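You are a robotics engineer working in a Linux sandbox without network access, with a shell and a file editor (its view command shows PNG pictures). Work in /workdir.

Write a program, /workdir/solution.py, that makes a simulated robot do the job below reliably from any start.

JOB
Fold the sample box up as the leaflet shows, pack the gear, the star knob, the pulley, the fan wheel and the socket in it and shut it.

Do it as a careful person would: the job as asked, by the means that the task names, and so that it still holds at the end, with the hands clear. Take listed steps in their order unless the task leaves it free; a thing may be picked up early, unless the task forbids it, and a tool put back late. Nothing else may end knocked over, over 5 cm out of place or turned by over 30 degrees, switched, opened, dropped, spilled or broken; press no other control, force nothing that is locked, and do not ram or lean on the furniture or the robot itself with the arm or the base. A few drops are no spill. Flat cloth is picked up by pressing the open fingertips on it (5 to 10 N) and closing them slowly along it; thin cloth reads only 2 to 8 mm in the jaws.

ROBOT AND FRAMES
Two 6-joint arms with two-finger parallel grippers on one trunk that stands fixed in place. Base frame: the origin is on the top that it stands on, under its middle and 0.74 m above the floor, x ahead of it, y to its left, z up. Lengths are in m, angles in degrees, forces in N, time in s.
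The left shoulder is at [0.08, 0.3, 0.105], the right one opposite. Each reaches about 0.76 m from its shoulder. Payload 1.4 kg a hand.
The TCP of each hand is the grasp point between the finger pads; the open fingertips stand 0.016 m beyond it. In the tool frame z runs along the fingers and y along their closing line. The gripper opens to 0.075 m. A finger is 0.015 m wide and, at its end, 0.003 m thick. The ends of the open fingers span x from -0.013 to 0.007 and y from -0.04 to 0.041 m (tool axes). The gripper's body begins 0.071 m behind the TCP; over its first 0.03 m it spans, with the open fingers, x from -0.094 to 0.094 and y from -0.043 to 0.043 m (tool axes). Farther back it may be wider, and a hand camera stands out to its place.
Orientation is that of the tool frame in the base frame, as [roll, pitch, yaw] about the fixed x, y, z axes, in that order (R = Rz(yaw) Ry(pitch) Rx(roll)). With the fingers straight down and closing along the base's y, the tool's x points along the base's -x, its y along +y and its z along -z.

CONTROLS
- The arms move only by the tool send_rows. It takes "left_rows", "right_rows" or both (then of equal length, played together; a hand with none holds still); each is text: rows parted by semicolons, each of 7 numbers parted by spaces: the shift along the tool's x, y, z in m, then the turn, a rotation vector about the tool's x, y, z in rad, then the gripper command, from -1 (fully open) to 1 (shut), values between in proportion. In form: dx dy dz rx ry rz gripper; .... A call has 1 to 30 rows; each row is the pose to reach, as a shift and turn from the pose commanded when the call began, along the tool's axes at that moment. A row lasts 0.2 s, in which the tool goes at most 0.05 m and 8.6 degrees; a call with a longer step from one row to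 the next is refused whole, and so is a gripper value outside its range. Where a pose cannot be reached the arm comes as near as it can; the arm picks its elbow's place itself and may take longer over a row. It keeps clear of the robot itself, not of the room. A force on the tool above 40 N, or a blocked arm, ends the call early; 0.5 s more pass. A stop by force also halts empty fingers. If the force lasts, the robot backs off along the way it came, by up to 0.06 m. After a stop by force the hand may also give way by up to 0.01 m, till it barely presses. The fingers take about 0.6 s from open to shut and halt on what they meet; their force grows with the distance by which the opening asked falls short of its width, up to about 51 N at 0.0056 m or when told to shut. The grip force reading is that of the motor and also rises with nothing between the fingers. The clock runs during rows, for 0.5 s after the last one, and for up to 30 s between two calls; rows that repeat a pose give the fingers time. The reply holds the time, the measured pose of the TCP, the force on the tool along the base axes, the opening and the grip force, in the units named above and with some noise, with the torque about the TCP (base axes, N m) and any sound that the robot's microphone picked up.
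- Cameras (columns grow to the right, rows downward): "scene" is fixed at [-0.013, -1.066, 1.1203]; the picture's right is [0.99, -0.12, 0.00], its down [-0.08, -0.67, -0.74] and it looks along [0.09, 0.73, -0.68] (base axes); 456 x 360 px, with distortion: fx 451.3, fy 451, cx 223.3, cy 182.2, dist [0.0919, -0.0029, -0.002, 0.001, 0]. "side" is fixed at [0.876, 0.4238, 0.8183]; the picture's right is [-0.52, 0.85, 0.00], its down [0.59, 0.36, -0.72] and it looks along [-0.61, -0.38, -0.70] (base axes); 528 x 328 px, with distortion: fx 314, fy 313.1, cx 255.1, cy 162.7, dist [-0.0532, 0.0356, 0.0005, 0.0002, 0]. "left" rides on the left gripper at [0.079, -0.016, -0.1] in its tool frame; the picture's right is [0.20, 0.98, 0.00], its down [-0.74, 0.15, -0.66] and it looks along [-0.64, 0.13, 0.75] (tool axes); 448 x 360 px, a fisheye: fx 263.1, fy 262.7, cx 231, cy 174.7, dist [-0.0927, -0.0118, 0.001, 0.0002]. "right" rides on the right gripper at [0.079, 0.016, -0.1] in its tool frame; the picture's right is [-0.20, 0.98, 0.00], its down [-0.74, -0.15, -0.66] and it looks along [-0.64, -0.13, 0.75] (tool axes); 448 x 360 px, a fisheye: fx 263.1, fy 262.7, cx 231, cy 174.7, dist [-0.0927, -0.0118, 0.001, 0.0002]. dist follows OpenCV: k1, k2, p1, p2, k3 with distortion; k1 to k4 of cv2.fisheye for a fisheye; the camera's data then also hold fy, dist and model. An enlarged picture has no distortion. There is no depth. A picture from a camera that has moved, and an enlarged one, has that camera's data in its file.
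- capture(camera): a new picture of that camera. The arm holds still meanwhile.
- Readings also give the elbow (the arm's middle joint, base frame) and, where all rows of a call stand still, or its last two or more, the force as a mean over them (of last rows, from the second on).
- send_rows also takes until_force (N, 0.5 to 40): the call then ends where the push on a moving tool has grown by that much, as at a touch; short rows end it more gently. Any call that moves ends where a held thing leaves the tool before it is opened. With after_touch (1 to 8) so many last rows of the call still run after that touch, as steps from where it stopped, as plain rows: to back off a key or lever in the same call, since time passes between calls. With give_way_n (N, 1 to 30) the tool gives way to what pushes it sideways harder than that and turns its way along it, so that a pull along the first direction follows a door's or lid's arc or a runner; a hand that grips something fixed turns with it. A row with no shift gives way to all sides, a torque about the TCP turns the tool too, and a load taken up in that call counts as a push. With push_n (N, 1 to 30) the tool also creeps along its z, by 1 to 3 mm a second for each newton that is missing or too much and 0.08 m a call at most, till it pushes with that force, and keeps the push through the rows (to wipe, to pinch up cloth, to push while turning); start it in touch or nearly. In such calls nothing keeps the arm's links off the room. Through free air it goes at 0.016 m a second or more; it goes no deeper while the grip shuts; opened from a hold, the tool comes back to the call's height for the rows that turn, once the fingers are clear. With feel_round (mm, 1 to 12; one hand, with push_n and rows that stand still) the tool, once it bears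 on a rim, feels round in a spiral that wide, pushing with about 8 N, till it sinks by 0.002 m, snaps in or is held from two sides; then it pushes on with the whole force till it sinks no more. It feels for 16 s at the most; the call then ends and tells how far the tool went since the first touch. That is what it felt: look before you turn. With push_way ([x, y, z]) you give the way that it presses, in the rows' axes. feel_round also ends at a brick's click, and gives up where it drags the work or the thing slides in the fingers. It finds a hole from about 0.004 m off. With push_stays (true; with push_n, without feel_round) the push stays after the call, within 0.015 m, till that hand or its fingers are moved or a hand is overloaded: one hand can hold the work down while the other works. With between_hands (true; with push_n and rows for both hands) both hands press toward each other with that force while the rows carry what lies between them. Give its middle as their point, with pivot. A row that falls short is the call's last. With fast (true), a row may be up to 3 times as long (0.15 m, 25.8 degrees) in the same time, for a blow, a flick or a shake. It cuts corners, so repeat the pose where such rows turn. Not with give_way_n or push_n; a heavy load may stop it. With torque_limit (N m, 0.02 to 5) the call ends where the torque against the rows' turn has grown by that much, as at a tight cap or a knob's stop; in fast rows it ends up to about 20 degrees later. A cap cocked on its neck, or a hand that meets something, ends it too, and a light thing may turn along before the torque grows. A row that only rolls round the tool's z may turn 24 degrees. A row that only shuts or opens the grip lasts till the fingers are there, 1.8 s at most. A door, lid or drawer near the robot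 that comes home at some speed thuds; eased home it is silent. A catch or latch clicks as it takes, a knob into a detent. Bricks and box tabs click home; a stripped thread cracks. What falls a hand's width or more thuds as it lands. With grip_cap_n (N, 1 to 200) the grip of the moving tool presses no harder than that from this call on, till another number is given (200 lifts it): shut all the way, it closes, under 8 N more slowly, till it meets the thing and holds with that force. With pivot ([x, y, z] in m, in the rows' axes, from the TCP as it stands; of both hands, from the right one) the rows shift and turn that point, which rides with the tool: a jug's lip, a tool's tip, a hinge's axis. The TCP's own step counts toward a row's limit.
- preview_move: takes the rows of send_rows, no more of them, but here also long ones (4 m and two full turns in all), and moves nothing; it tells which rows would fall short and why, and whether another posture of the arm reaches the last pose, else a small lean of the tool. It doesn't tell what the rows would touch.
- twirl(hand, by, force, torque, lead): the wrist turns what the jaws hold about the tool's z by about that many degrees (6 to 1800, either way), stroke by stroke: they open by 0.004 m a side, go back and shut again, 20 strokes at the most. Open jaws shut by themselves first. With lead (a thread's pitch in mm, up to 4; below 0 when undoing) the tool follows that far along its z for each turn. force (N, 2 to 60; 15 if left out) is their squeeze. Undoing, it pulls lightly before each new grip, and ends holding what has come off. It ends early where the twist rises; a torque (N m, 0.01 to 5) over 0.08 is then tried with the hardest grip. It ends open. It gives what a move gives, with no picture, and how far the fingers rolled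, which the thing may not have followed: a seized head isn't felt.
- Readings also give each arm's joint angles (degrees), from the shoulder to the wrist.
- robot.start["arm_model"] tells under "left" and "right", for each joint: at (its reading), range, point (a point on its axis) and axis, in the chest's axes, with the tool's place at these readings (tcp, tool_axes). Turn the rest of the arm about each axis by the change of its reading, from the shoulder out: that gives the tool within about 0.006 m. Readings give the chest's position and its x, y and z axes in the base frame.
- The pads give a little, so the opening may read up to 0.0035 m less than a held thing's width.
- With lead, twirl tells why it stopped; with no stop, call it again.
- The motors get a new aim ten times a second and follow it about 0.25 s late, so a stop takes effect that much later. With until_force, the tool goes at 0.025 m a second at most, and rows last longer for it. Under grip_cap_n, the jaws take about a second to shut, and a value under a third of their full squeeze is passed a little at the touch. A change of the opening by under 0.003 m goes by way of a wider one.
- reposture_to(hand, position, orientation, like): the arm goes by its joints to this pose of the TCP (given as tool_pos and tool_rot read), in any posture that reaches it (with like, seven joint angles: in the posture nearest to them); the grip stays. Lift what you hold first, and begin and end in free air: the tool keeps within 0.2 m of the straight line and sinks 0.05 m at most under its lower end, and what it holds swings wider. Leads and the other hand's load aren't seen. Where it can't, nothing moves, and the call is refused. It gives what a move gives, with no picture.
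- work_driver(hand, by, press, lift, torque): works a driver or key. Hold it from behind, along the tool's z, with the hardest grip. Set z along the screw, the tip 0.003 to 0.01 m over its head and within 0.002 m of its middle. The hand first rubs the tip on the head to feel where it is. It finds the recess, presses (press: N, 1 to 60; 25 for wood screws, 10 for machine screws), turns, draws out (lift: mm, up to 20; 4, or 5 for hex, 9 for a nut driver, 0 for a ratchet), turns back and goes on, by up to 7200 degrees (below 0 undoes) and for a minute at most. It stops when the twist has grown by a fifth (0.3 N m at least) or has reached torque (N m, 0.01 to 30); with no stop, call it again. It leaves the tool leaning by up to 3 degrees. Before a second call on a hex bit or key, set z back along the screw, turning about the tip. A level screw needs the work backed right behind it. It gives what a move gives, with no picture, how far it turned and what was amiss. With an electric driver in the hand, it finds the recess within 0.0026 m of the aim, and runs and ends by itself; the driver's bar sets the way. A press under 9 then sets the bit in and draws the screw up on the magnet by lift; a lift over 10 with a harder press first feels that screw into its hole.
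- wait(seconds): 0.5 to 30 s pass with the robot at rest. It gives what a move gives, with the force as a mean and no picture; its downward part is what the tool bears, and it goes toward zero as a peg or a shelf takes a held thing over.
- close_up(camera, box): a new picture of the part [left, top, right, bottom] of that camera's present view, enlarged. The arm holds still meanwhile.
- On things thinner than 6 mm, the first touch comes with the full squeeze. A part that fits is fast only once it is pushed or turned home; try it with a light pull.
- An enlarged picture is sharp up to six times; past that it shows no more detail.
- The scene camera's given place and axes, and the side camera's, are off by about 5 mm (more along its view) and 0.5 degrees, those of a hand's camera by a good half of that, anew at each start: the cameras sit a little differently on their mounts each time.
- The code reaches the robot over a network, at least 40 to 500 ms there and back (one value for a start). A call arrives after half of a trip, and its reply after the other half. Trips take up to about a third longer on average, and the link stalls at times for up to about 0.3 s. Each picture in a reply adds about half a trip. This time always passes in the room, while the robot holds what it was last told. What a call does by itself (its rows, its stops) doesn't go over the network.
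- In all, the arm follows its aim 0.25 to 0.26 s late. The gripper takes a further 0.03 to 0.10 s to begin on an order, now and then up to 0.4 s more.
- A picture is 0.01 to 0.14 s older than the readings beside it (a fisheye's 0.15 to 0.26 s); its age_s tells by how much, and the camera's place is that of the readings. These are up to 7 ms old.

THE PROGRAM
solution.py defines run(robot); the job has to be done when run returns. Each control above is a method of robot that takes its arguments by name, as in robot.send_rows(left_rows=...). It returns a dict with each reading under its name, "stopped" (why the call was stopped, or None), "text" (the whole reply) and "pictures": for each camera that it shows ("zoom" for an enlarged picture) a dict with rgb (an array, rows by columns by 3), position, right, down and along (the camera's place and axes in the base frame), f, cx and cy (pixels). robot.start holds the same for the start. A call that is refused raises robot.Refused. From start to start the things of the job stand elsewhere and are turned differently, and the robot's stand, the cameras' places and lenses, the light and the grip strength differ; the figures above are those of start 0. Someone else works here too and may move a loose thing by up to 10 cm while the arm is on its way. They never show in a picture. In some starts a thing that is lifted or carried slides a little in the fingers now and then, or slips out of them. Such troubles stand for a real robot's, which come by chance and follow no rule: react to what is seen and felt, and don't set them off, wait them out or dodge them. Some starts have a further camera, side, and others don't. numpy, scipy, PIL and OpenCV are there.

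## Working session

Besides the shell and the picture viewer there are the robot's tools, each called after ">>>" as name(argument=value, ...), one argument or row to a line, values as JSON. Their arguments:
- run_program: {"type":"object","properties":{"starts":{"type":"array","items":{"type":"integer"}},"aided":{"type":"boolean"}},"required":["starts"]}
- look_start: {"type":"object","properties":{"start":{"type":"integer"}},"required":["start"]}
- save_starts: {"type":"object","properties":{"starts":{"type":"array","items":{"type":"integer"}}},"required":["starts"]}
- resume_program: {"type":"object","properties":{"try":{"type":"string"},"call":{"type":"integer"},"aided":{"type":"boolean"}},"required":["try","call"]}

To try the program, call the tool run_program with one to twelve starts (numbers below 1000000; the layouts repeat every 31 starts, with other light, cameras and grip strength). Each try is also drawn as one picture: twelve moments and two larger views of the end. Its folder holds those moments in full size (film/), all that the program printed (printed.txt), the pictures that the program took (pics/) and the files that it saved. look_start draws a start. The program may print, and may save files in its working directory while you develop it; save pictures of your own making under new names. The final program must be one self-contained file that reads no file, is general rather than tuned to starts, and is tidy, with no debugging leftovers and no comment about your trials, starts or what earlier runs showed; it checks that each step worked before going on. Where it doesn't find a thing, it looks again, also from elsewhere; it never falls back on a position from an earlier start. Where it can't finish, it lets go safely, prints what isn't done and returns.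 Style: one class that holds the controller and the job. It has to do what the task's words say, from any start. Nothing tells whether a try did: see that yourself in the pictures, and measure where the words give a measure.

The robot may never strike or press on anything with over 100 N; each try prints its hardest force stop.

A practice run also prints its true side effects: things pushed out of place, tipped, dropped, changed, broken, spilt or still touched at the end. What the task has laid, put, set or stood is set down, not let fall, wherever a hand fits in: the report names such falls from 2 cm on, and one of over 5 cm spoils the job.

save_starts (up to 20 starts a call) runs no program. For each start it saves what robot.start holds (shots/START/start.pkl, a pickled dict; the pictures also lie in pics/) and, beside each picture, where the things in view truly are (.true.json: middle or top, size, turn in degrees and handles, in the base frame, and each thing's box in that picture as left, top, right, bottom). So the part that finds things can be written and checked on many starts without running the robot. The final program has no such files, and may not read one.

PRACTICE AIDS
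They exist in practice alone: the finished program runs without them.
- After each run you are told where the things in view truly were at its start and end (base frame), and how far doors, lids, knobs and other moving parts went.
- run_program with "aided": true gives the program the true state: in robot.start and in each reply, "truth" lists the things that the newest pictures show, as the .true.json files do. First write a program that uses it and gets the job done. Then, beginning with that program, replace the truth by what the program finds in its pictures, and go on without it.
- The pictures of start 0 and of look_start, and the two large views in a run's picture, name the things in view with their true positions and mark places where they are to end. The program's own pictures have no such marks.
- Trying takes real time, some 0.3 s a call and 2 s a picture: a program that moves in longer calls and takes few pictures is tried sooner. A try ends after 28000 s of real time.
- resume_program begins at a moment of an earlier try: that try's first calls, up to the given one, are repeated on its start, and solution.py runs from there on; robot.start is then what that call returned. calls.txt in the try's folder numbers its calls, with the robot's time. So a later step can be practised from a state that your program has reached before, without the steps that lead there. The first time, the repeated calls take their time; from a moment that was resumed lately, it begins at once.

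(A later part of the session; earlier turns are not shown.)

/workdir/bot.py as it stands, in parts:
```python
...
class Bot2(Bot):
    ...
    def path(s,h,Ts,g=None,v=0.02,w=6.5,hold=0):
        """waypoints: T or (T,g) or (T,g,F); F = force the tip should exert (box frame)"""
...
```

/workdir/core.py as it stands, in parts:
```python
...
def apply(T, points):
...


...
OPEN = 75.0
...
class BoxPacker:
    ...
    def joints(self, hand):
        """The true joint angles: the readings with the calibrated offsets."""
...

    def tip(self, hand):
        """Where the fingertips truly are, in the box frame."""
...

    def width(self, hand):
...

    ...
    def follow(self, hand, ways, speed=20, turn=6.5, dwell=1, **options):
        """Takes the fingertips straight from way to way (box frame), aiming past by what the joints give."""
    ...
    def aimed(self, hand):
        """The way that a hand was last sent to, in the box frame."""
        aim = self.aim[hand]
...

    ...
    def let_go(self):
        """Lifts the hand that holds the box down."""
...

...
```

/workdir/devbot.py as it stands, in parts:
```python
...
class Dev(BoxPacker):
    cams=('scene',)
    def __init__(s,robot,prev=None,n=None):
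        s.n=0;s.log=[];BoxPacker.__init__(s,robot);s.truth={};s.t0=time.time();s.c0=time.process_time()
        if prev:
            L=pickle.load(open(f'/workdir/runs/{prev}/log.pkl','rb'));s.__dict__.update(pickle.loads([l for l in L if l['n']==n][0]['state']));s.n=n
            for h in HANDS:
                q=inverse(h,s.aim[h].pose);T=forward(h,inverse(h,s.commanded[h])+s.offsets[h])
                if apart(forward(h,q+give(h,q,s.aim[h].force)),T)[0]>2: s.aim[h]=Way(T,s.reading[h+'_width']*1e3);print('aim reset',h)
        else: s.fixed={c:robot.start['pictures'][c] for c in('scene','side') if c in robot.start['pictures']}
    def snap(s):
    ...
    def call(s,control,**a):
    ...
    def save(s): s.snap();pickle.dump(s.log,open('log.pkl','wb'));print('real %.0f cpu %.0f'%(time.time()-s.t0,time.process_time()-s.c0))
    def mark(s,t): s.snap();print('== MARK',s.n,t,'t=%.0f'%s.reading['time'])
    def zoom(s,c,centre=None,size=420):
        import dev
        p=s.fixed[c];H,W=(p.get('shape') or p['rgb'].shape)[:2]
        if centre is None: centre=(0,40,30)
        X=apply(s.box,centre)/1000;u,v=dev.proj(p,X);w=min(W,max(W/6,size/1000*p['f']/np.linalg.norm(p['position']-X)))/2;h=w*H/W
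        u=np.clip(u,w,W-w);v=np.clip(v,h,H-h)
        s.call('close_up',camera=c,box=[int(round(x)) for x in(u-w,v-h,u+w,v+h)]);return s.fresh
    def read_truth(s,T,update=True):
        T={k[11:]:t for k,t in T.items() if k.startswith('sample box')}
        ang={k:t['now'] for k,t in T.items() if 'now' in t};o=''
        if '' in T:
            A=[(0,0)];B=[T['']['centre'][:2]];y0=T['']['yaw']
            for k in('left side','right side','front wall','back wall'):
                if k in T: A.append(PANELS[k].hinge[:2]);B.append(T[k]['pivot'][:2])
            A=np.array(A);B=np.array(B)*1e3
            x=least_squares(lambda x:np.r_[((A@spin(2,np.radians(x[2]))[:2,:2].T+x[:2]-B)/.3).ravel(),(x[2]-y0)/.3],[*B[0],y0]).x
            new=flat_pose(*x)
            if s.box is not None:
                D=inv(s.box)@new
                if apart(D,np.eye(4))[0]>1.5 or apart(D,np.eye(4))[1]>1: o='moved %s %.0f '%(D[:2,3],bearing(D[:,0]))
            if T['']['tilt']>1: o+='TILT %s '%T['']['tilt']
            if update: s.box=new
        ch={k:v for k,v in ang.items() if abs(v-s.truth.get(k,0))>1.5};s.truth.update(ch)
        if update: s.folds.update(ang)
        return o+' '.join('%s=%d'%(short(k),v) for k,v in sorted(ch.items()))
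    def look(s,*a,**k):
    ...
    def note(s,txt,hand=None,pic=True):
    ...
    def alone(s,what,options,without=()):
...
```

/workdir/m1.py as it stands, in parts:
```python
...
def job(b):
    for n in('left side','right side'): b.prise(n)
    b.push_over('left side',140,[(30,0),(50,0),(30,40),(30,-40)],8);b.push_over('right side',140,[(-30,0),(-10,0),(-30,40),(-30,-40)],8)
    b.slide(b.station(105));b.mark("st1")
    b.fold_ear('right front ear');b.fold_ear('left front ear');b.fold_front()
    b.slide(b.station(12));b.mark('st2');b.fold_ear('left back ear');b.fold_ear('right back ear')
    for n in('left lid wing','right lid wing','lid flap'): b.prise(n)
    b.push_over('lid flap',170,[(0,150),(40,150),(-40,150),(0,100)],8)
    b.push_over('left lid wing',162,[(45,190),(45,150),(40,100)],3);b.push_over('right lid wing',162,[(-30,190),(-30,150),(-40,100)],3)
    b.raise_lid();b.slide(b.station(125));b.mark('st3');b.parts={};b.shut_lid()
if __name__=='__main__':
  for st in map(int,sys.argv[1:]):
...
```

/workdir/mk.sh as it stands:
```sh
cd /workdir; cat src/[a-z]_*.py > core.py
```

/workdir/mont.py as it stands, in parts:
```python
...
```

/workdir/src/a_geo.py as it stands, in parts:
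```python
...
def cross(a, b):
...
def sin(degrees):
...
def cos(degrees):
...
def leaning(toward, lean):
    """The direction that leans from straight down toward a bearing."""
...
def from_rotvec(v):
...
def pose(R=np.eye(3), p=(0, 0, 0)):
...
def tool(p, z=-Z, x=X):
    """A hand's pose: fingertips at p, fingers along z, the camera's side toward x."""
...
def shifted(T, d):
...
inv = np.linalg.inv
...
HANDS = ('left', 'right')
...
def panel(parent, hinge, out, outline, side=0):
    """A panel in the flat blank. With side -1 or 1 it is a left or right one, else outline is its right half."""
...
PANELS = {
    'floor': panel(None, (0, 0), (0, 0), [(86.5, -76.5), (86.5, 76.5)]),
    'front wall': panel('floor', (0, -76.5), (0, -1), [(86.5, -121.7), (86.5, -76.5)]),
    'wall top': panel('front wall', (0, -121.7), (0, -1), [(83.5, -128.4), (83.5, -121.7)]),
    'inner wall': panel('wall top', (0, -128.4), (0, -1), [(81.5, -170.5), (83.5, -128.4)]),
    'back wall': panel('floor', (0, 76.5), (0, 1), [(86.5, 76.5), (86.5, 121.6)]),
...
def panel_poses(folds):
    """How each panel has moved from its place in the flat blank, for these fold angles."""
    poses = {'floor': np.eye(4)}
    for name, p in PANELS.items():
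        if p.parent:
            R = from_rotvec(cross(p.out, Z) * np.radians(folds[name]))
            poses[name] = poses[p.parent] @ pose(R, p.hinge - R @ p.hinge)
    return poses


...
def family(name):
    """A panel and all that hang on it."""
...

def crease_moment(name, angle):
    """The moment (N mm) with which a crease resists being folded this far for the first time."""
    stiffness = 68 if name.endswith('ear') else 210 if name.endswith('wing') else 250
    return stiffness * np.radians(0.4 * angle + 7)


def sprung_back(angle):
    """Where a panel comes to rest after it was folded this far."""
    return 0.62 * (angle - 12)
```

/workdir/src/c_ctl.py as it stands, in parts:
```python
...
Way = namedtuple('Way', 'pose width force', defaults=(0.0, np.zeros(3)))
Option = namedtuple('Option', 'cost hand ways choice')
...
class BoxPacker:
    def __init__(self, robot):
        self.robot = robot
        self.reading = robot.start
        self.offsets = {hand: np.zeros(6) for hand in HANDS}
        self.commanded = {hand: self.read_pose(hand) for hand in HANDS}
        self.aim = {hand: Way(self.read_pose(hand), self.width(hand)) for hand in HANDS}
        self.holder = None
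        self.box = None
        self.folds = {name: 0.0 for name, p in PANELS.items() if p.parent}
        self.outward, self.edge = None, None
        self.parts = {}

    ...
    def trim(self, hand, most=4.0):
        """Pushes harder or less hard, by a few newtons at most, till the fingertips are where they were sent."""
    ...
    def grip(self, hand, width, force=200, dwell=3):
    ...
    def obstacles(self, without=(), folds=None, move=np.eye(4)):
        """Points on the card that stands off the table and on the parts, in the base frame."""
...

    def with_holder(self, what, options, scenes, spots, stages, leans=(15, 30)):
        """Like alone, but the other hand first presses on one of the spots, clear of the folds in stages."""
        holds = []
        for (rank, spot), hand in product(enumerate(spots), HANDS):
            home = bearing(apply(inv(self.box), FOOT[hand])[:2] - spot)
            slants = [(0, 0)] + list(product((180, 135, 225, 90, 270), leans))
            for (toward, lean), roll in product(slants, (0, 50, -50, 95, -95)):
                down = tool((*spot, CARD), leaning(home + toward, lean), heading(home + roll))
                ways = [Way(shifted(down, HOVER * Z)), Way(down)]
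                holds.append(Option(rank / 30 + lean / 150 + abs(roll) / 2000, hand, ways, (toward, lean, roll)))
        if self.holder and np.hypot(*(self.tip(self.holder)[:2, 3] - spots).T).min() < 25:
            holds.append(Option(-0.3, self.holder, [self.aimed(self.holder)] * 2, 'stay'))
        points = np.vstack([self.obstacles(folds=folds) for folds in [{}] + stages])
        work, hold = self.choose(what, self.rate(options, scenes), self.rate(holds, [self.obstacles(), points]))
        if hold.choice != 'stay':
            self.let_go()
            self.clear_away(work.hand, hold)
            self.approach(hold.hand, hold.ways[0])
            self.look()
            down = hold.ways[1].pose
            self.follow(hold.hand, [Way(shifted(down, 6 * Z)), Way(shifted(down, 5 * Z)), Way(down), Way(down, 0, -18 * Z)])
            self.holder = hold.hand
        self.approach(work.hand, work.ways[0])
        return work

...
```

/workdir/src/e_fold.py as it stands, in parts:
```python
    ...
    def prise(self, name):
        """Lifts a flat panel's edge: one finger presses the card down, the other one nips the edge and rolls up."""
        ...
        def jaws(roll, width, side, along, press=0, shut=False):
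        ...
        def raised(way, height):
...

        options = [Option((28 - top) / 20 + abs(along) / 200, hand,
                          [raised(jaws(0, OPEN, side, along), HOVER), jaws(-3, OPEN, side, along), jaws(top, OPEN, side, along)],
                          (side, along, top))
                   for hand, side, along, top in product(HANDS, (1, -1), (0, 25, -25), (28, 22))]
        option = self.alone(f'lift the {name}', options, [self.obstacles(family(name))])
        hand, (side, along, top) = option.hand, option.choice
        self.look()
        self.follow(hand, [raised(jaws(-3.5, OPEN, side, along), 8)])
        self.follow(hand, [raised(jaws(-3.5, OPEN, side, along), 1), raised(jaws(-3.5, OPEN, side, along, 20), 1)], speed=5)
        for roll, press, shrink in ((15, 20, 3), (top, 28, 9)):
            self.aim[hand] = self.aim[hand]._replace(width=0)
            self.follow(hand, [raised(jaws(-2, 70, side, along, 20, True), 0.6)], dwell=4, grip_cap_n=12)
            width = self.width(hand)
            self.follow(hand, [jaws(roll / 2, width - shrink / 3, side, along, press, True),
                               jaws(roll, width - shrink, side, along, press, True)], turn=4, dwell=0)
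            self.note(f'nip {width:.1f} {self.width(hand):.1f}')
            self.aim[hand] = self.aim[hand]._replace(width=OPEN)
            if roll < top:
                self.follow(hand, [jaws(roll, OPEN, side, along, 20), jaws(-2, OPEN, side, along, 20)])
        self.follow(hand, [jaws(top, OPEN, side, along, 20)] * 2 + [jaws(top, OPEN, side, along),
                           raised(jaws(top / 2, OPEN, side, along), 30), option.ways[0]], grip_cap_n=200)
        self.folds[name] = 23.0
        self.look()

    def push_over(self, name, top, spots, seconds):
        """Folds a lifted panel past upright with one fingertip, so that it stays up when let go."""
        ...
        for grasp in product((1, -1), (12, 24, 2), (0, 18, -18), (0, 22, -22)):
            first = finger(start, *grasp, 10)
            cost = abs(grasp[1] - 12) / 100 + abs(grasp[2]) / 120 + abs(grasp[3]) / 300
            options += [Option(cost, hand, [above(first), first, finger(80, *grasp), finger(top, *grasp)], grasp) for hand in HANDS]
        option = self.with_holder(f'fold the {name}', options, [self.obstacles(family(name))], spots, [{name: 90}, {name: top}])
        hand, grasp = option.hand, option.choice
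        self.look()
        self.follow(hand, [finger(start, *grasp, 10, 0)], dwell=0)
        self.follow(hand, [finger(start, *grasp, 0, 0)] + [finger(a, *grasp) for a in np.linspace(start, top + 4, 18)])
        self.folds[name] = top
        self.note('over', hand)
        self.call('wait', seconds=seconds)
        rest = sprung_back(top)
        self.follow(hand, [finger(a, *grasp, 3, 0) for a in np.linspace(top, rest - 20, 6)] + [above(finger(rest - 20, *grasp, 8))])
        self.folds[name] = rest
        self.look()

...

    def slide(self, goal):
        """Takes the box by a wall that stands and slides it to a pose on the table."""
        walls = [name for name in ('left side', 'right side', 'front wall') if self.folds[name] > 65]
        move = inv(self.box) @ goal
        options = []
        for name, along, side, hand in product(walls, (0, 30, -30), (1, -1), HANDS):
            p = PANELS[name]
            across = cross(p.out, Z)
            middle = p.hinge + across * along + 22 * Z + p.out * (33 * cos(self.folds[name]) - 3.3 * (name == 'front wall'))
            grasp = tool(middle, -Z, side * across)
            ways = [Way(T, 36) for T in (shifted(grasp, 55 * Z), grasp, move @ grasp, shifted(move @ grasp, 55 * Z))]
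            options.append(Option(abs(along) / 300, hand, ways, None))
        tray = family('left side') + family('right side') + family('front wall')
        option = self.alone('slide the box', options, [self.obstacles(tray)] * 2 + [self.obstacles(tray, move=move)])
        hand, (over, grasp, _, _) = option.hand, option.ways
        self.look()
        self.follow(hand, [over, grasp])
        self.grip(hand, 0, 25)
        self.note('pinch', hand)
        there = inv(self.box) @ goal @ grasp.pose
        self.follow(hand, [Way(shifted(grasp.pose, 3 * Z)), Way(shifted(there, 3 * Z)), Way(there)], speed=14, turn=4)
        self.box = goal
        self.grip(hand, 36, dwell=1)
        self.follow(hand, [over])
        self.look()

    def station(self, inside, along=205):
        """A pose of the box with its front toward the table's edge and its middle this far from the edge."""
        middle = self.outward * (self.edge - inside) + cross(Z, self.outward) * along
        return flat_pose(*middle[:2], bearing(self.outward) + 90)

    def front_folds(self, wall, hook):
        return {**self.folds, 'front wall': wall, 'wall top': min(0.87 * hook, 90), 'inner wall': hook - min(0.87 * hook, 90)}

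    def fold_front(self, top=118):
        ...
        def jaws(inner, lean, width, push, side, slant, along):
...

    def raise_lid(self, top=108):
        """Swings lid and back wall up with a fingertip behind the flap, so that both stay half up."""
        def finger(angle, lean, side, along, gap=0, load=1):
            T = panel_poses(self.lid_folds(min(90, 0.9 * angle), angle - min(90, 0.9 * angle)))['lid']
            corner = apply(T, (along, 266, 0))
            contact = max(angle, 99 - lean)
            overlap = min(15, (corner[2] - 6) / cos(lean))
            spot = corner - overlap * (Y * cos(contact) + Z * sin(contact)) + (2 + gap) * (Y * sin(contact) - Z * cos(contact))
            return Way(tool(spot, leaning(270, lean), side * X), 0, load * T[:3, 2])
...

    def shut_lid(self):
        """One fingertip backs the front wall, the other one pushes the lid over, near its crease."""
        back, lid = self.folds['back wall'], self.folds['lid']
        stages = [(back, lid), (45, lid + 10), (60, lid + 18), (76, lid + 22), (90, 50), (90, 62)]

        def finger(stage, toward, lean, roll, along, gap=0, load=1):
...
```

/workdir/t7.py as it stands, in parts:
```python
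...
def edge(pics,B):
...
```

```bash
cd /workdir; python3 - <<'E'
from devbot import *
L=pickle.load(open('runs/040_start1/log.pkl','rb'))
for l in L:
    if l['n'] in list(range(225,233))+list(range(236,244))+list(range(247,255)) and l['control']=='send_rows':
        s=BoxPacker.__new__(BoxPacker);s.__dict__.update(pickle.loads(l['state']));s.reading=l['r'];T=s.tip('left');w=s.width('left')
        q=s.joints('left')
        print(l['n'],apply(T,(0,w/2,0)),apply(T,(0,-w/2,0)),'w%.1f'%w,np.array(l['r']['left_ft_force'])@s.box[:3,:3],l['r']['left_grasp_force'],np.degrees(q).round())
E
f=$(ls runs/040_start1/pics/*.png | tail -2); python3 mont.py v/a.png 2 1 $f
```

```text
225 [-48 204 11.4] [-123 205 7.1] w75.0 [1.2 -0.5 1.6] 0.0 [70 22 101 58 93 24]
226 [-49 204 2.5] [-123 204 -1.2] w74.4 [2.7 -0.3 23] 0.0 [69 23 102 57 92 24]
227 [-53 204 0.9] [-117 203 -1.1] w64.3 [-3.1 -1.1 21] 14.7 [69 22 103 55 92 24]
228 [-53 204 1.1] [-98 204 12.3] w45.8 [0.1 0.9 16.1] 0.0 [59 17.0 110 49 76 15.0]
229 [-53 203 0.6] [-128 203 -0.4] w74.6 [-4.4 -0.6 23] 0.1 [69 22 103 55 91 25]
230 [-54 204 0.8] [-117 203 -1.1] w63.6 [-3.3 1.7 20] 9.1 [69 23 103 55 92 24]
231 [-54 205 0.7] [-99 204 26] w51.8 [-1.9 -1.5 23] 8.8 [52 16.0 114 46 61 8.0]
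232 [-48 203 73] [-123 204 73] w74.8 [1.4 2.8 -1.2] 0.0 [68 18.0 93 70 90 23]
236 [124 204 7.1] [49 204 11.5] w74.8 [-0.7 1.8 2.1] 0.0 [37 16.0 109 55 87 -9.0]
237 [124 202 -3.8] [50 202 0.2] w74.7 [-3.8 -0.7 16.6] 0.1 [37 17.0 111 52 87 -8.0]
238 [120 202 -2.9] [51 202 -0.6] w68.8 [3.5 -2.7 16.2] 13.3 [38 17.0 111 52 88 -8.0]
239 [99 202 11.3] [53 202 0.3] w46.9 [-0.4 2.0 12.0] 0.1 [48 17.0 111 53 104 3.0]
240 [128 202 -2.3] [53 203 -0.9] w74.6 [2.9 1.1 16.9] 0.0 [38 17.0 111 52 89 -8.0]
241 [121 202 -2.3] [53 202 -0.5] w68.4 [4.4 -2.2 16.9] 13.9 [38 17.0 111 52 89 -8.0]
242 [102 203 27] [52 203 0.0] w56.7 [1.0 -1.5 23] 7.2 [56 19.0 109 56 118 11.0]
243 [123 204 72] [49 203 72] w74.5 [-0.4 -0.1 -0.9] 0.2 [39 12.0 100 68 90 -6.0]
247 [0.1 305 7.3] [-0.2 231 11.7] w74.5 [-0.1 -0.0 1.7] 0.0 [47 -11.0 138 50 90 91]
248 [1.4 308 -2.9] [1.4 234 0.6] w74.1 [3.0 -1.9 20] 0.0 [46 -10.0 140 48 90 91]
249 [1.5 303 -1.7] [1.7 237 -0.7] w66.1 [0.9 3.2 17.0] 8.7 [46 -8.0 138 49 90 91]
250 [1.9 285 13.3] [1.9 238 0.6] w48.7 [-0.1 1.6 12.9] 0.1 [46 9.0 121 65 90 91]
251 [2.4 313 -1.7] [1.9 238 -1.2] w74.7 [0.6 2.9 19.2] 0.1 [46 -9.0 139 50 90 90]
252 [2.0 305 -1.5] [1.6 239 -0.7] w66.2 [3.5 1.3 17.9] 15.4 [46 -8.0 138 49 90 91]
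253 [2.8 267 16.0] [3.0 238 0.8] w33.1 [-0.5 4.7 15.1] 0.1 [46 23 107 77 90 91]
254 [0.7 306 73] [0.6 231 73] w75.0 [0.2 -1.9 1.0] 0.0 [46 -12.0 124 68 90 91]
```

View /workdir/v/a.png

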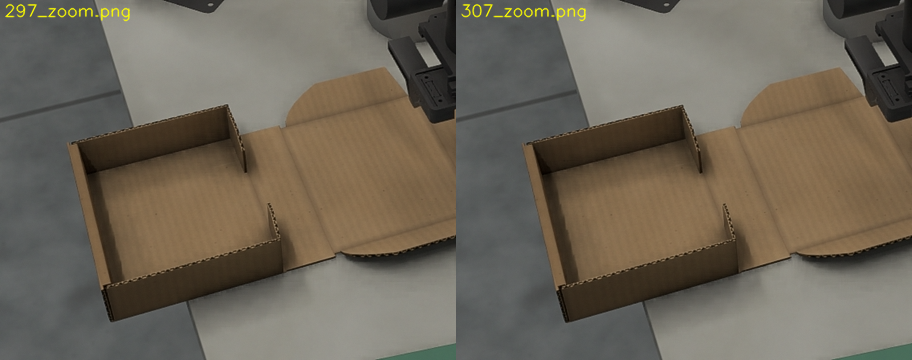

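```bash
cd /workdir
python3 - <<'E'
s=open('src/e_fold.py').read()
a=s.index("        for roll, press, shrink in ((15, 20, 3)");b=s.index("        self.follow(hand, [jaws(top, OPEN, side, along, 20)] * 2")
s=s[:a]+'''        for roll, press, shrink in [(13, 20, 3)] + [(top, 28, 9)] * 3:
            if roll == top:
                self.follow(hand, [self.aimed(hand), jaws(-3, OPEN, side, along, 20)])
            self.aim[hand] = self.aim[hand]._replace(width=0)
            self.follow(hand, [raised(jaws(-3.3, 70, side, along, 20, True), 0.6)], dwell=4, grip_cap_n=14)
            width = self.width(hand)
            self.follow(hand, [jaws(roll / 2, width - shrink / 3, side, along, press, True),
                               jaws(roll, width - shrink, side, along, press, True)], turn=4, dwell=0)
            self.note(f'nip {width:.1f} {self.width(hand):.1f} {self.reading[hand + "_grasp_force"]}')
            self.aim[hand] = self.aim[hand]._replace(width=OPEN)
            if roll == top and self.width(hand) > width - 17:
                break
'''+s[b:]
open('src/e_fold.py','w').write(s)
E
sh mk.sh
cat > solution.py <<'E'
import sys;sys.path.insert(0,'/workdir')
from devbot import *
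def run(robot):
    b=Dev(robot,'040_start1',255)
    b.cams=('scene','side')
    z=b.zoom;b.zoom=lambda c,centre=(0,150,30),size=480:z(c,centre,size)
    try:
        b.prise('lid flap');b.mark('prised')
        b.push_over('left lid wing',162,[(45,190),(45,150),(40,100)],3);b.push_over('right lid wing',162,[(-30,190),(-30,150),(-40,100)],3)
        b.push_over('lid flap',108,[(0,150),(30,150),(-30,150),(0,100)],1)
        del b.zoom
        b.mark('creased')
        b.raise_lid();b.mark('raised')
    finally: b.__dict__.pop('zoom',0);b.save()
E
python3 - <<'E'
s=open('/workdir/devbot.py').read()
s=s.replace("def zoom(s,c,centre=None,size=420):","def zoom(s,c,centre=None,size=None):").replace("if centre is None: centre=(0,40,30)","if centre is None: centre=s.view[0]\n        size=size or s.view[1]").replace("    cams=('scene',)\n","    cams=('scene',);view=((0,40,30),420)\n")
open('/workdir/devbot.py','w').write(s)
s=open('/workdir/solution.py').read()
s=s.replace("z=b.zoom;b.zoom=lambda c,centre=(0,150,30),size=480:z(c,centre,size)","b.view=((0,120,40),500)").replace("        del b.zoom\n","").replace("b.__dict__.pop('zoom',0);","")
open('/workdir/solution.py','w').write(s)
E
```

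```text
(no output)
```

>>> resume_program(
  try="040_start1",
  call=255,
  aided=true,
)

```text
start 1: the program ran to its end; ended at 648 s after 80 calls; force stops 0; side effects: sample box is still touched; picture: runs/041_start1/film.png
truly, at the start (base frame, m): sample box middle [0.224, 0.011, 0.002], turned 70.0 degrees; gear middle [0.411, 0.369, 0.017], turned -142.0 degrees; sample box inside top [0.223, 0.011, 0.003], turned 70.0 degrees; star knob middle [0.348, 0.32, 0.017], turned -142.0 degrees; pulley middle [0.459, 0.308, 0.017], turned -142.0 degrees; fan wheel middle [0.396, 0.258, 0.017], turned -142.0 degrees; socket middle [0.507, 0.246, 0.017], turned -142.0 degrees; sample board middle [0.424, 0.288, 0.004], turned -142.0 degrees; sample box left front ear middle [0.283, -0.126, 0.002], turned to -0.0 degrees (shut 90.0, open 0.0); sample box right front ear middle [0.357, 0.079, 0.002], turned to -0.0 degrees (shut 90.0, open 0.0); sample box right side middle [0.261, 0.114, 0.002], turned to 0.0 degrees (shut 90.0, open 0.0); sample box inner wall middle [0.366, -0.04, 0.002], turned to 0.0 degrees (shut 90.0, open 0.0); sample box wall top middle [0.342, -0.032, 0.002], turned to -0.0 degrees (shut 90.0, open 0.0); sample box right back ear middle [0.169, 0.147, 0.002], turned to 0.0 degrees (shut 90.0, open 0.0); sample box front wall middle [0.318, -0.023, 0.002], turned to -0.0 degrees (shut 90.0, open 0.0); sample box left side middle [0.187, -0.092, 0.002], turned to 0.0 degrees (shut 90.0, open 0.0)
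truly, at the end (base frame, m): sample box middle [0.376, -0.088, 0.001], turned 46.0 degrees; gear middle [0.411, 0.369, 0.017], turned -142.0 degrees; sample box inside top [0.375, -0.087, 0.003], turned 46.0 degrees; star knob middle [0.348, 0.32, 0.017], turned -142.0 degrees; pulley middle [0.459, 0.308, 0.017], turned -142.0 degrees; fan wheel middle [0.396, 0.258, 0.017], turned -142.0 degrees; socket middle [0.507, 0.246, 0.017], turned -142.0 degrees; sample box left side middle [0.316, -0.15, 0.024], turned to 89.3 degrees (shut 90.0, open 0.0); sample box inner wall middle [0.427, -0.136, 0.024], turned to 88.1 degrees (shut 90.0, open 0.0); sample box lid flap middle [0.19, 0.091, 0.066], turned to 66.3 degrees (shut 90.0, open 0.0); sample box left back ear middle [0.281, -0.081, 0.024], turned to 88.1 degrees (shut 90.0, open 0.0); sample box front wall middle [0.432, -0.141, 0.024], turned to 89.4 degrees (shut 90.0, open 0.0); sample box wall top middle [0.43, -0.139, 0.046], turned to 91.0 degrees (shut 90.0, open 0.0); sample box back wall middle [0.305, -0.019, 0.002], turned to -0.1 degrees (shut 90.0, open 0.0); sample box left front ear middle [0.389, -0.181, 0.024], turned to 89.6 degrees (shut 90.0, open 0.0); sample box right back ear middle [0.364, 0.008, 0.024], turned to 84.7 degrees (shut 90.0, open 0.0)
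truly, parts that move: sample box left front ear turns from 90 (shut) to 0 (open) degrees: -0 at the start, -0 to 89.6 on the way, 89.6 at the end; sample box right front ear turns from 90 (shut) to 0 (open) degrees: -0 at the start, -0 to 89.6 on the way, 89.6 at the end; sample box right side turns from 90 (shut) to 0 (open) degrees: 0 at the start, 0 to 91.1 on the way, 90.9 at the end; sample box inner wall turns from 90 (shut) to 0 (open) degrees: 0 at the start, 0 to 88.1 on the way, 88.1 at the end; sample box wall top turns from 90 (shut) to 0 (open) degrees: -0 at the start, -0 to 91.3 on the way, 91 at the end; sample box right back ear turns from 90 (shut) to 0 (open) degrees: 0 at the start, -1.1 to 148.3 on the way, 84.7 at the end; sample box front wall turns from 90 (shut) to 0 (open) degrees: -0 at the start, -0 to 89.4 on the way, 89.4 at the end; sample box left side turns from 90 (shut) to 0 (open) degrees: 0 at the start, 0 to 89.6 on the way, 89.3 at the end
  lift the lid flap: l (1, 0, 22) [0.0 268 1.0]
258 look moved [-3.0 0.8] 1 rlw=26
262 nip 65.5 61.4 9.3 
265 nip 63.9 47.5 6.1 
268 look moved [0.5 -16.3] -0 lf=26
== MARK 268 prised t=521
  fold the left lid wing: r (1, 12, 18, 0) m0.84 (18) | (135, 15, 50) [45 190] m0.88
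271 look rs=91
278 over r at [-58 203 8.8] lag [0.9 1.3 2.5] F [-1.6 0.0 6.0] w 0.1 llw=168
282 look llw=98
  fold the right lid wing: l (-1, 12, 0, 0) m1.00 (18) | (180, 15, 95) [-40 100] m0.79
294 over l at [56 204 7.4] lag [1.0 -0.3 3.9] F [1.3 -1.2 3.7] w 0.0 rlw=166
298 look rlw=96
  fold the lid flap: l (1, 12, 0, 0) m1.00 (45) | (225, 15, 0) [0.0 150] m0.90
310 over l at [-0.4 249 29] lag [0.4 8.9 -2.0] F [-0.1 5.0 0.3] w 0.0 lf=120
314 look lf=66
== MARK 314 creased t=612
  raise the lid: l (35, 1, 0) m1.00 (10) | (225, 35, 0) [0.0 15.0] m0.18
325 lift l at [3.2 267 14.2] lag [-3.2 -8.9 6.8] F [-1.6 4.3 -1.0] w 0.0 bw=1 l=2 lf=69
327 lift l at [5.2 229 100] lag [-5.2 -9.1 5.2] F [-1.9 3.8 4.1] w 0.0 bw=5 l=36
329 lift l at [1.3 115 173] lag [-1.3 1.8 -1.7] F [0.9 2.4 -2.5] w 0.0 bw=0
331 lift l at [0.8 38 172] lag [-0.8 1.8 -1.7] F [0.5 3.5 -2.7] w 0.0 
335 look moved [1.6 1.0] 0 lf=66
== MARK 335 raised t=647
real 405 cpu 2
```

```bash
cd /workdir
f=$(ls runs/041_start1/pics/*.png | tail -8); python3 mont.py v/a.png 4 0.8 $f; python3 - <<'E'
import pickle,numpy as np
L=pickle.load(open('runs/041_start1/log.pkl','rb'))
for l in L:
    if l['n']>=322 and l['truth']: print(l['n'],{t['name'][11:]:t['now'] for t in l['truth'] if 'now' in t and t['name'][11:] in('lid','back wall','lid flap')})
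E
```

```text
322 {'lid flap': 66.2, 'back wall': -0.1}
323 {'lid flap': 66.2, 'back wall': -0.1}
324 {'lid flap': 69.9, 'lid': 2.3, 'back wall': 1.8}
325 {'lid flap': 69.9, 'lid': 2.3, 'back wall': 1.8}
326 {'lid flap': 69.9, 'lid': 35.9, 'back wall': 5.1}
327 {'lid flap': 69.9, 'lid': 36.0, 'back wall': 5.1}
328 {'back wall': -0.1}
329 {'back wall': -0.1}
330 {'back wall': -0.1}
331 {'back wall': -0.1}
332 {'back wall': -0.1}
333 {'lid flap': 66.3, 'back wall': -0.1}
334 {'lid flap': 66.3, 'back wall': -0.1}
335 {'lid flap': 66.3, 'back wall': -0.1}
```

View /workdir/v/a.png

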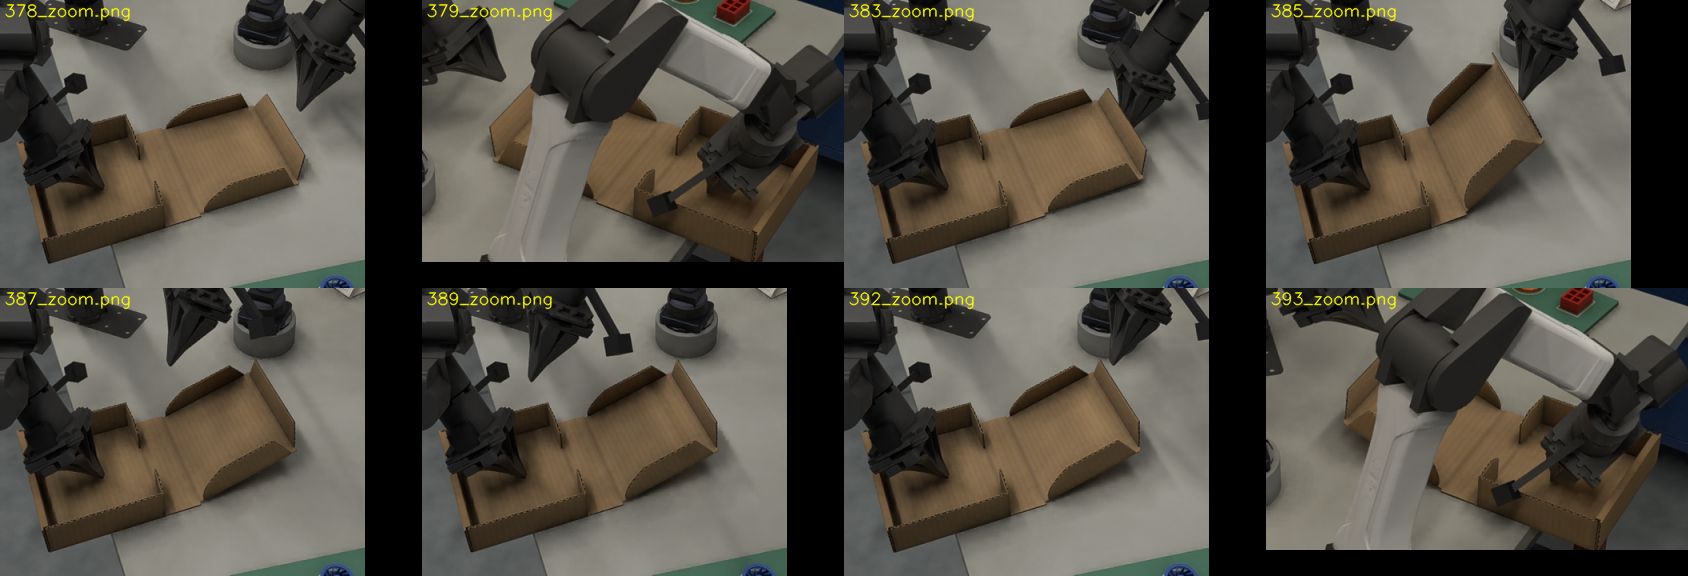

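```bash
cd /workdir
python3 - <<'E'
s=open('src/a_geo.py').read()
s=s.replace("'floor': panel(None, (0, 0), (0, 0), [","'floor': panel(None, (0, 76.5), (0, -1), [")
s=s.replace('''    """How each panel has moved from its place in the flat blank, for these fold angles."""
    poses = {'floor': np.eye(4)}
    for name, p in PANELS.items():
        if p.parent:
            R = from_rotvec(cross(p.out, Z) * np.radians(folds[name]))
            poses[name] = poses[p.parent] @ pose(R, p.hinge - R @ p.hinge)
    return poses
''','''    """How each panel has moved from its place in the flat blank. The floor's angle is its tilt about its rear edge."""
    poses = {}
    for name, p in PANELS.items():
        R = from_rotvec(cross(p.out, Z) * np.radians(folds[name]))
        poses[name] = poses.get(p.parent, np.eye(4)) @ pose(R, p.hinge - R @ p.hinge)
    return poses
''')
a=s.index('def crease_moment');b=s.index('def sprung_back')
s=s[:a]+'''def crease_moment(name, angle):
    """The moment (N mm) with which a crease resists being folded this far for the first time."""
    stiffness = 68 if name.endswith('ear') else 130 if 'lid' in name else 250
    return stiffness * np.radians(0.4 * angle + 7)


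'''+s[b:]
open('src/a_geo.py','w').write(s)

s=open('src/c_ctl.py').read()
s=s.replace("self.folds = {name: 0.0 for name, p in PANELS.items() if p.parent}","self.folds = dict.fromkeys(PANELS, 0.0)")
s=s.replace('''    def with_holder(self, what, options, scenes, spots, stages, leans=(15, 30)):''','''    def with_holder(self, what, options, scenes, spots, stages, leans=(15, 30), towards=(180, 135, 225, 90, 270)):''')
s=s.replace("list(product((180, 135, 225, 90, 270), leans))","list(product(towards, leans))")
open('src/c_ctl.py','w').write(s)

s=open('src/e_fold.py').read()
a=s.index("        for roll, press, shrink in [(13, 20, 3)]");b=s.index("        self.folds[name] = 23.0")
s=s[:a]+'''        for roll, press, shrink in [(13, 20, 3)] + [(top, 28, 9)] * 3:
            self.follow(hand, [raised(jaws(-3.5, OPEN, side, along), 3)], dwell=0)
            self.follow(hand, [raised(jaws(-3.5, OPEN, side, along), 1), raised(jaws(-3.5, OPEN, side, along, 20), 1)], speed=5, dwell=0)
            self.aim[hand] = self.aim[hand]._replace(width=0)
            self.follow(hand, [raised(jaws(-3.3, 70, side, along, 20, True), 0.6)], dwell=4, grip_cap_n=14)
            width = self.width(hand)
            self.follow(hand, [jaws(roll / 2, width - shrink / 3, side, along, press, True),
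                               jaws(roll, width - shrink, side, along, press, True)], turn=4, dwell=0)
            self.note(f'nip {width:.1f} {self.width(hand):.1f} {self.reading[hand + "_grasp_force"]}')
            held, slack = self.width(hand) > width - 18, min(self.width(hand) + 7, OPEN)
            self.aim[hand] = self.aim[hand]._replace(width=slack)
            self.follow(hand, [jaws(roll, slack, side, along, press), raised(jaws(roll, slack, side, along), 3)]
                        + [raised(jaws(roll, OPEN, side, along), 4)] * 2, dwell=0)
            if roll == top and held:
                break
        self.follow(hand, [raised(jaws(top / 2, OPEN, side, along), 30), option.ways[0]], grip_cap_n=200)
'''+s[b:]
s=s.replace('''        self.follow(hand, [raised(jaws(-3.5, OPEN, side, along), 8)])
        self.follow(hand, [raised(jaws(-3.5, OPEN, side, along), 1), raised(jaws(-3.5, OPEN, side, along, 20), 1)], speed=5)
''','''        self.follow(hand, [raised(jaws(-3.5, OPEN, side, along), 8)])
''')
# push_over: trim
s=s.replace('''for a in np.linspace(start, top + 4, 18)])
        self.folds[name] = top
''','''for a in np.linspace(start, top, 18)])
        self.trim(hand)
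        self.folds[name] = top
''')
# slide with tilt
a=s.index("    def slide(");b=s.index("    def station(")
s=s[:a]+'''    def slide(self, goal):
        """Takes the box by a wall that stands, lowers the tray if it is tilted and slides it to a pose on the table."""
        walls = [name for name in ('left side', 'right side', 'front wall') if self.folds[name] > 65]
        move, tilt, level = inv(self.box) @ goal, self.folds['floor'], {'floor': 0.0}

        def floor(angle):
            return panel_poses({**self.folds, 'floor': angle})['floor']

        options = []
        for name, along, side, slant, hand in product(walls, (0, 30, -30), (1, -1), (0, 15, -15, 30, -30), HANDS):
            p = PANELS[name]
            across = cross(p.out, Z)
            middle = p.hinge + across * along + 22 * Z + p.out * (33 * cos(self.folds[name]) - 3.3 * (name == 'front wall'))
            grasp = tool(middle, across * sin(slant) - Z * cos(slant), side * across)
            over = grasp @ pose(p=-55 * Z)
            ways = [Way(T, 36) for T in (floor(tilt) @ over, floor(tilt) @ grasp, grasp, move @ grasp, move @ over)]
            options.append(Option(abs(along) / 300 + abs(slant) / 100, hand, ways, (name, along, side, slant)))
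        tray = family('left side') + family('right side') + family('front wall')
        scenes = [self.obstacles(tray + ['floor'])] * 2 + [self.obstacles(tray, level), self.obstacles(tray, level, move)]
        option = self.alone('slide the box', options, scenes)
        hand, grasp = option.hand, option.ways[2].pose
        self.look()
        self.follow(hand, option.ways[:2])
        self.grip(hand, 0, 25)
        self.note('pinch', hand)
        lowering = [Way(floor(angle) @ grasp) for angle in np.arange(tilt, 0, -6)]
        there = inv(self.box) @ goal @ grasp
        self.follow(hand, lowering + [Way(shifted(grasp, 3 * Z)), Way(shifted(there, 3 * Z)), Way(there)], speed=14, turn=4)
        self.box, self.folds['floor'] = goal, 0.0
        self.grip(hand, 36, dwell=1)
        self.follow(hand, [Way(grasp @ pose(p=-55 * Z), 36)])
        self.look()

'''+s[b:]
a=s.index("    def raise_lid(");b=s.index("    def shut_lid(")
s=s[:a]+'''    def fold_back(self, top=92):
        """Holds the back wall down and swings the overhanging tray up against it. The tray stays tilted."""
        def ray(angle):
            return Z * sin(angle) - Y * cos(angle)

        def tilted(angle):
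            return {'floor': angle, 'back wall': angle}

        def finger(angle, lean, side, slant, along, gap=0):
            contact = max(angle, 90 - lean)
            spot = PANELS['floor'].hinge + 154.5 * ray(angle) - 16 * ray(contact) + (4 + gap) * ray(contact - 90) + along * X
            push = 2.0 * (gap == 0) * ray(contact + 90)
            return Way(tool(spot, leaning(90, lean) * cos(slant) + X * sin(slant), side * X), 0, push)

        options = []
        for grasp in product((62, 52), (1, -1), (0, 15, 30, 42, -15, -30, -42), (0, 25, -25)):
            first = finger(0, *grasp, 10)
            ways = [Way(shifted(first.pose, 45 * Z - 45 * Y)), first] + [finger(a, *grasp) for a in (30, 60, top)]
            cost = (62 - grasp[0]) / 50 + abs(grasp[2]) / 150 + abs(grasp[3]) / 200
            options += [Option(cost, hand, ways, grasp) for hand in HANDS]
        tray = [name for name in PANELS if name not in family('back wall')]
        option = self.with_holder('fold the back wall', options, [self.obstacles(tray)], [(0, 110)], [tilted(70), tilted(top)],
                                  leans=(20, 32, 44), towards=(180, 160, 200, 140, 220, 120, 240))
        hand, grasp = option.hand, option.choice
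        self.look()
        self.follow(hand, [Way(shifted(option.ways[1].pose, -30 * Y)), Way(option.ways[1].pose)])
        for angles in ((0, 10, 20, 30), (40, 50, 60), (70, 80, top)):
            self.follow(hand, [finger(a, *grasp) for a in angles], speed=14)
            self.note('lift', hand)
        self.call('wait', seconds=4)
        last = finger(35, *grasp, 10)
        self.follow(hand, [finger(a, *grasp, 1) for a in np.linspace(top, 42, 6)] + [last, Way(last.pose @ pose(p=-45 * Z))], speed=14)
        self.folds.update(tilted(sprung_back(90)))
        self.look()

'''+s[b:]
open('src/e_fold.py','w').write(s)

s=open('devbot.py').read()
a=s.index("            A=[(0,0)];");b=s.index("            A=np.array(A)")
s=s[:a]+'''            tilt=T['']['tilt'] if T['']['tilt']>2 and s.folds['back wall']+ang.get('back wall',0)>10 else 0.
            P=panel_poses({**s.folds,**ang,'floor':tilt});A=[apply(P['floor'],(0,0,1.5))[:2]];B=[T['']['centre'][:2]];y0=T['']['yaw'];ang['floor']=tilt
            for k in('left side','right side','front wall','back wall'):
                if k in T: A.append(apply(P['floor'],PANELS[k].hinge)[:2]);B.append(T[k]['pivot'][:2])
'''+s[b:]
s=s.replace("if T['']['tilt']>1: o+=","if T['']['tilt']>1 and not tilt: o+=")
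s=s.replace("[0]['state']));s.n=n\n","[0]['state']));s.n=n;s.folds.setdefault('floor',0.)\n",1)
open('devbot.py','w').write(s)
s=open('m1.py').read()
a=s.index("    for n in('left lid wing'");b=s.index("if __name__")
s=s[:a]+'''    b.fold_back()
    for n in('left lid wing','right lid wing','lid flap'): b.prise(n)
    b.push_over('left lid wing',162,[(45,190),(45,220),(20,230)],3);b.push_over('right lid wing',162,[(-30,190),(-45,220),(-20,230),(-30,160)],3)
    b.push_over('lid flap',102,[(0,170),(30,170),(-30,170)],1)
    b.slide(b.station(125));b.mark('st3');b.parts={};b.shut_lid()
'''+s[b:]
open('m1.py','w').write(s)
E
sh mk.sh; python3 m1.py 1 2>&1 | tail -22
```

```text
  fold the left side: r (-1, 12, 0, 0) m1.00 (49) | (90, 15, 0) [50 0.0] m0.87
  fold the right side: l (-1, 12, 0, 0) m1.00 (27) | (225, 15, 95) [-30 40] m0.79
  slide the box: r ('left side', 0, 1, 0) [-93 0.0 24]
== MARK 51 st1 t=139
  fold the right front ear: l (180, 0.5, 18, -15) m0.60 (13) | (180, 15, 50) [-45 55] m0.84
  fold the left front ear: r (90, 0, 28, 0) m1.00 (101) | (180, 30, 0) [45 35] m0.80
  fold the front wall: r (-1, 30, 0) m0.80 (6) | (180, 30, -95) [0.0 50] m0.75
  slide the box: r ('left side', 0, 1, 0) [-93 0.0 24]
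== MARK 92 st2 t=268
  fold the left back ear: r (270, 0, 28, 0) m1.00 (119) | (135, 15, 0) [50 20] m0.80
  fold the right back ear: l (90, 0.5, 28, -15) m0.30 (48) | (180, 15, -50) [-50 20] m0.78
  fold the back wall: r (62, -1, 42, 0) m0.72 (9) | (180, 44, -95) [0.0 110] m0.66
  lift the left lid wing: l (1, 0, 28) [-86 204 1.0]
  lift the right lid wing: l (-1, 0, 28) [86 204 1.0]
  lift the lid flap: l (-1, 0, 28) [0.0 268 1.0]
  fold the left lid wing: r (1, 2, 18, 22) m0.46 (6) | (135, 30, 50) [45 220] m0.74
  fold the right lid wing: l (-1, 12, 0, 0) m1.00 (19) | (180, 15, 50) [-45 220] m0.84
  fold the lid flap: l (1, 12, 0, 0) m1.00 (45) | (225, 15, 0) [30 170] m0.87
  slide the box: r ('front wall', 0, 1, -15) [0.0 -6.5 128]
== MARK 193 st3 t=550
  shut the lid: l (240, 74, -90, 50) m0.25 (6) | (70, 45, -1) [15.0 -90] m0.90
t 570 calls 193 cpu 7
```

```bash
cd /workdir; cat > solution.py <<'E'
import sys;sys.path.insert(0,'/workdir')
from devbot import *
def run(robot):
    b=Dev(robot,'040_start1',220)
    b.view=((0,120,40),500)
    try:
        b.fold_back();b.mark('back');b.let_go();b.look()
        if b.folds['floor']<35: return
        b.cams=('scene','side')
        for n in('left lid wing','right lid wing','lid flap'): b.prise(n)
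        b.mark('prised')
        b.push_over('left lid wing',162,[(45,190),(45,220),(20,230)],3);b.push_over('right lid wing',162,[(-30,190),(-45,220),(-20,230),(-30,160)],3)
        b.push_over('lid flap',102,[(0,170),(30,170),(-30,170)],1)
        b.mark('creased')
        b.slide(b.station(125));b.mark('lowered')
    finally: b.save()
E
```

```text
(no output)
```

>>> resume_program(
  try="040_start1",
  call=220,
  aided=true,
)

```text
start 1: the program crashed; ended at 494 s after 35 calls; force stops 0; side effects: none; picture: runs/042_start1/film.png
truly, at the start (base frame, m): sample box middle [0.224, 0.011, 0.002], turned 70.0 degrees; gear middle [0.411, 0.369, 0.017], turned -142.0 degrees; sample box inside top [0.223, 0.011, 0.003], turned 70.0 degrees; star knob middle [0.348, 0.32, 0.017], turned -142.0 degrees; pulley middle [0.459, 0.308, 0.017], turned -142.0 degrees; fan wheel middle [0.396, 0.258, 0.017], turned -142.0 degrees; socket middle [0.507, 0.246, 0.017], turned -142.0 degrees; sample board middle [0.424, 0.288, 0.004], turned -142.0 degrees; sample box left front ear middle [0.283, -0.126, 0.002], turned to -0.0 degrees (shut 90.0, open 0.0); sample box right front ear middle [0.357, 0.079, 0.002], turned to -0.0 degrees (shut 90.0, open 0.0); sample box right side middle [0.261, 0.114, 0.002], turned to 0.0 degrees (shut 90.0, open 0.0); sample box inner wall middle [0.366, -0.04, 0.002], turned to 0.0 degrees (shut 90.0, open 0.0); sample box wall top middle [0.342, -0.032, 0.002], turned to -0.0 degrees (shut 90.0, open 0.0); sample box right back ear middle [0.169, 0.147, 0.002], turned to 0.0 degrees (shut 90.0, open 0.0); sample box front wall middle [0.318, -0.023, 0.002], turned to -0.0 degrees (shut 90.0, open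 0.0); sample box left side middle [0.187, -0.092, 0.002], turned to 0.0 degrees (shut 90.0, open 0.0)
truly, at the end (base frame, m): sample box middle [0.36, -0.067, 0.048], turned 43.0 degrees; gear middle [0.411, 0.369, 0.017], turned -142.0 degrees; sample box inside top [0.359, -0.065, 0.049], turned 43.0 degrees; star knob middle [0.348, 0.32, 0.017], turned -142.0 degrees; pulley middle [0.459, 0.308, 0.017], turned -142.0 degrees; fan wheel middle [0.396, 0.258, 0.017], turned -142.0 degrees; socket middle [0.507, 0.246, 0.017], turned -142.0 degrees; sample box left front ear middle [0.348, -0.139, 0.111], turned to 89.6 degrees (shut 90.0, open 0.0); sample box front wall middle [0.392, -0.101, 0.113], turned to 89.4 degrees (shut 90.0, open 0.0); sample box inner wall middle [0.388, -0.097, 0.109], turned to 87.9 degrees (shut 90.0, open 0.0); sample box left lid wing middle [0.166, -0.002, 0.01], turned to 29.8 degrees (shut 90.0, open 0.0); sample box wall top middle [0.381, -0.089, 0.129], turned to 91.1 degrees (shut 90.0, open 0.0); sample box right front ear middle [0.433, -0.06, 0.111], turned to 89.6 degrees (shut 90.0, open 0.0); sample box left side middle [0.287, -0.116, 0.066], turned to 89.5 degrees (shut 90.0, open 0.0); sample box lid middle [0.239, 0.062, 0.002], turned to -0.0 degrees (shut 90.0, open 0.0); sample box left back ear middle [0.266, -0.056, 0.021], turned to 87.5 degrees (shut 90.0, open 0.0)
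truly, parts that move: sample box left front ear turns from 90 (shut) to 0 (open) degrees: -0 at the start, -0 to 89.6 on the way, 89.6 at the end; sample box right front ear turns from 90 (shut) to 0 (open) degrees: -0 at the start, -0 to 89.6 on the way, 89.6 at the end; sample box right side turns from 90 (shut) to 0 (open) degrees: 0 at the start, 0 to 91.1 on the way, 91.1 at the end; sample box inner wall turns from 90 (shut) to 0 (open) degrees: 0 at the start, 0 to 87.9 on the way, 87.9 at the end; sample box wall top turns from 90 (shut) to 0 (open) degrees: -0 at the start, -0 to 91.3 on the way, 91.1 at the end; sample box right back ear turns from 90 (shut) to 0 (open) degrees: 0 at the start, -1.1 to 148.3 on the way, 86.6 at the end; sample box front wall turns from 90 (shut) to 0 (open) degrees: -0 at the start, -0 to 89.4 on the way, 89.4 at the end; sample box left side turns from 90 (shut) to 0 (open) degrees: 0 at the start, 0 to 89.6 on the way, 89.5 at the end
  fold the back wall: r (62, -1, 42, 0) m0.72 (9) | (180, 44, -95) [0.0 110] m0.66
226 look moved [-0.1 -2.1] 0 
229 lift r at [1.0 -45 68] lag [-1.0 -0.8 -0.9] F [1.7 -2.7 -1.9] w 0.1 bw=29 f=31 l=2
231 lift r at [-0.3 5.9 119] lag [0.3 -2.1 0.0] F [1.5 -3.3 -1.2] w 0.1 bw=59 f=61 lbe=87 rbe=87
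233 lift r at [-0.0 78 140] lag [0.0 -1.1 0.0] F [2.0 -2.8 0.4] w 0.1 bw=90 f=93 lbe=90 rbe=90
236 look bw=42 f=42 lbe=87 rbe=86
== MARK 236 back t=460
238 look l=0
  lift the left lid wing: l (1, 0, 28) [-86 204 1.0]
246 nip 61.9 59.3 13.1 
251 nip 61.3 48.4 7.8 
255 look moved [4.3 -2.8] -2 f=38 llw=29
      left (-1, 25, 28) way 1 [37 24 101 56 87 -10.0] post 198 low 60 hand -0 [1.0 -0.2 -0.2]
      left (-1, 0, 28) way 1 [36 19.0 108 54 87 -11.0] post 198 low 60 hand -1 [1.0 -0.3 -0.1]
      left (-1, 0, 22) way 1 [36 19.0 108 54 87 -11.0] post 198 low 60 hand -1 [1.0 -0.3 -0.2]
      left (-1, 25, 22) way 2 [50 22 102 57 112 3.0] post 166 low 60 hand -1 [1.0 -0.2 -0.3]
      left (-1, -25, 28) way 1 [35 14.0 115 52 87 -12.0] post 198 low 60 hand -1 [1.0 -0.3 -0.0]
      left (-1, -25, 22) way 1 [35 14.0 115 52 87 -12.0] post 198 low 60 hand -1 [1.0 -0.3 -0.1]
real 145 cpu 1
Traceback (most recent call last):
  File "solution.py", line 10, in run
    for n in('left lid wing','right lid wing','lid flap'): b.prise(n)
                                                           ~~~~~~~^^^
  File "/workdir/core.py", line 577, in prise
    option = self.alone(f'lift the {name}', options, [self.obstacles(family(name))])
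  File "/workdir/devbot.py", line 74, in alone
    o=BoxPacker.alone(s,what,options,without);print('  %s: %s %s %s'%(what,o.hand[0],o.choice,o.ways[1].pose[:3,3]));return o
  File "/workdir/core.py", line 520, in alone
    raise Trouble(f'no posture found to {what}')
core.Trouble: no posture found to lift the right lid wing
```

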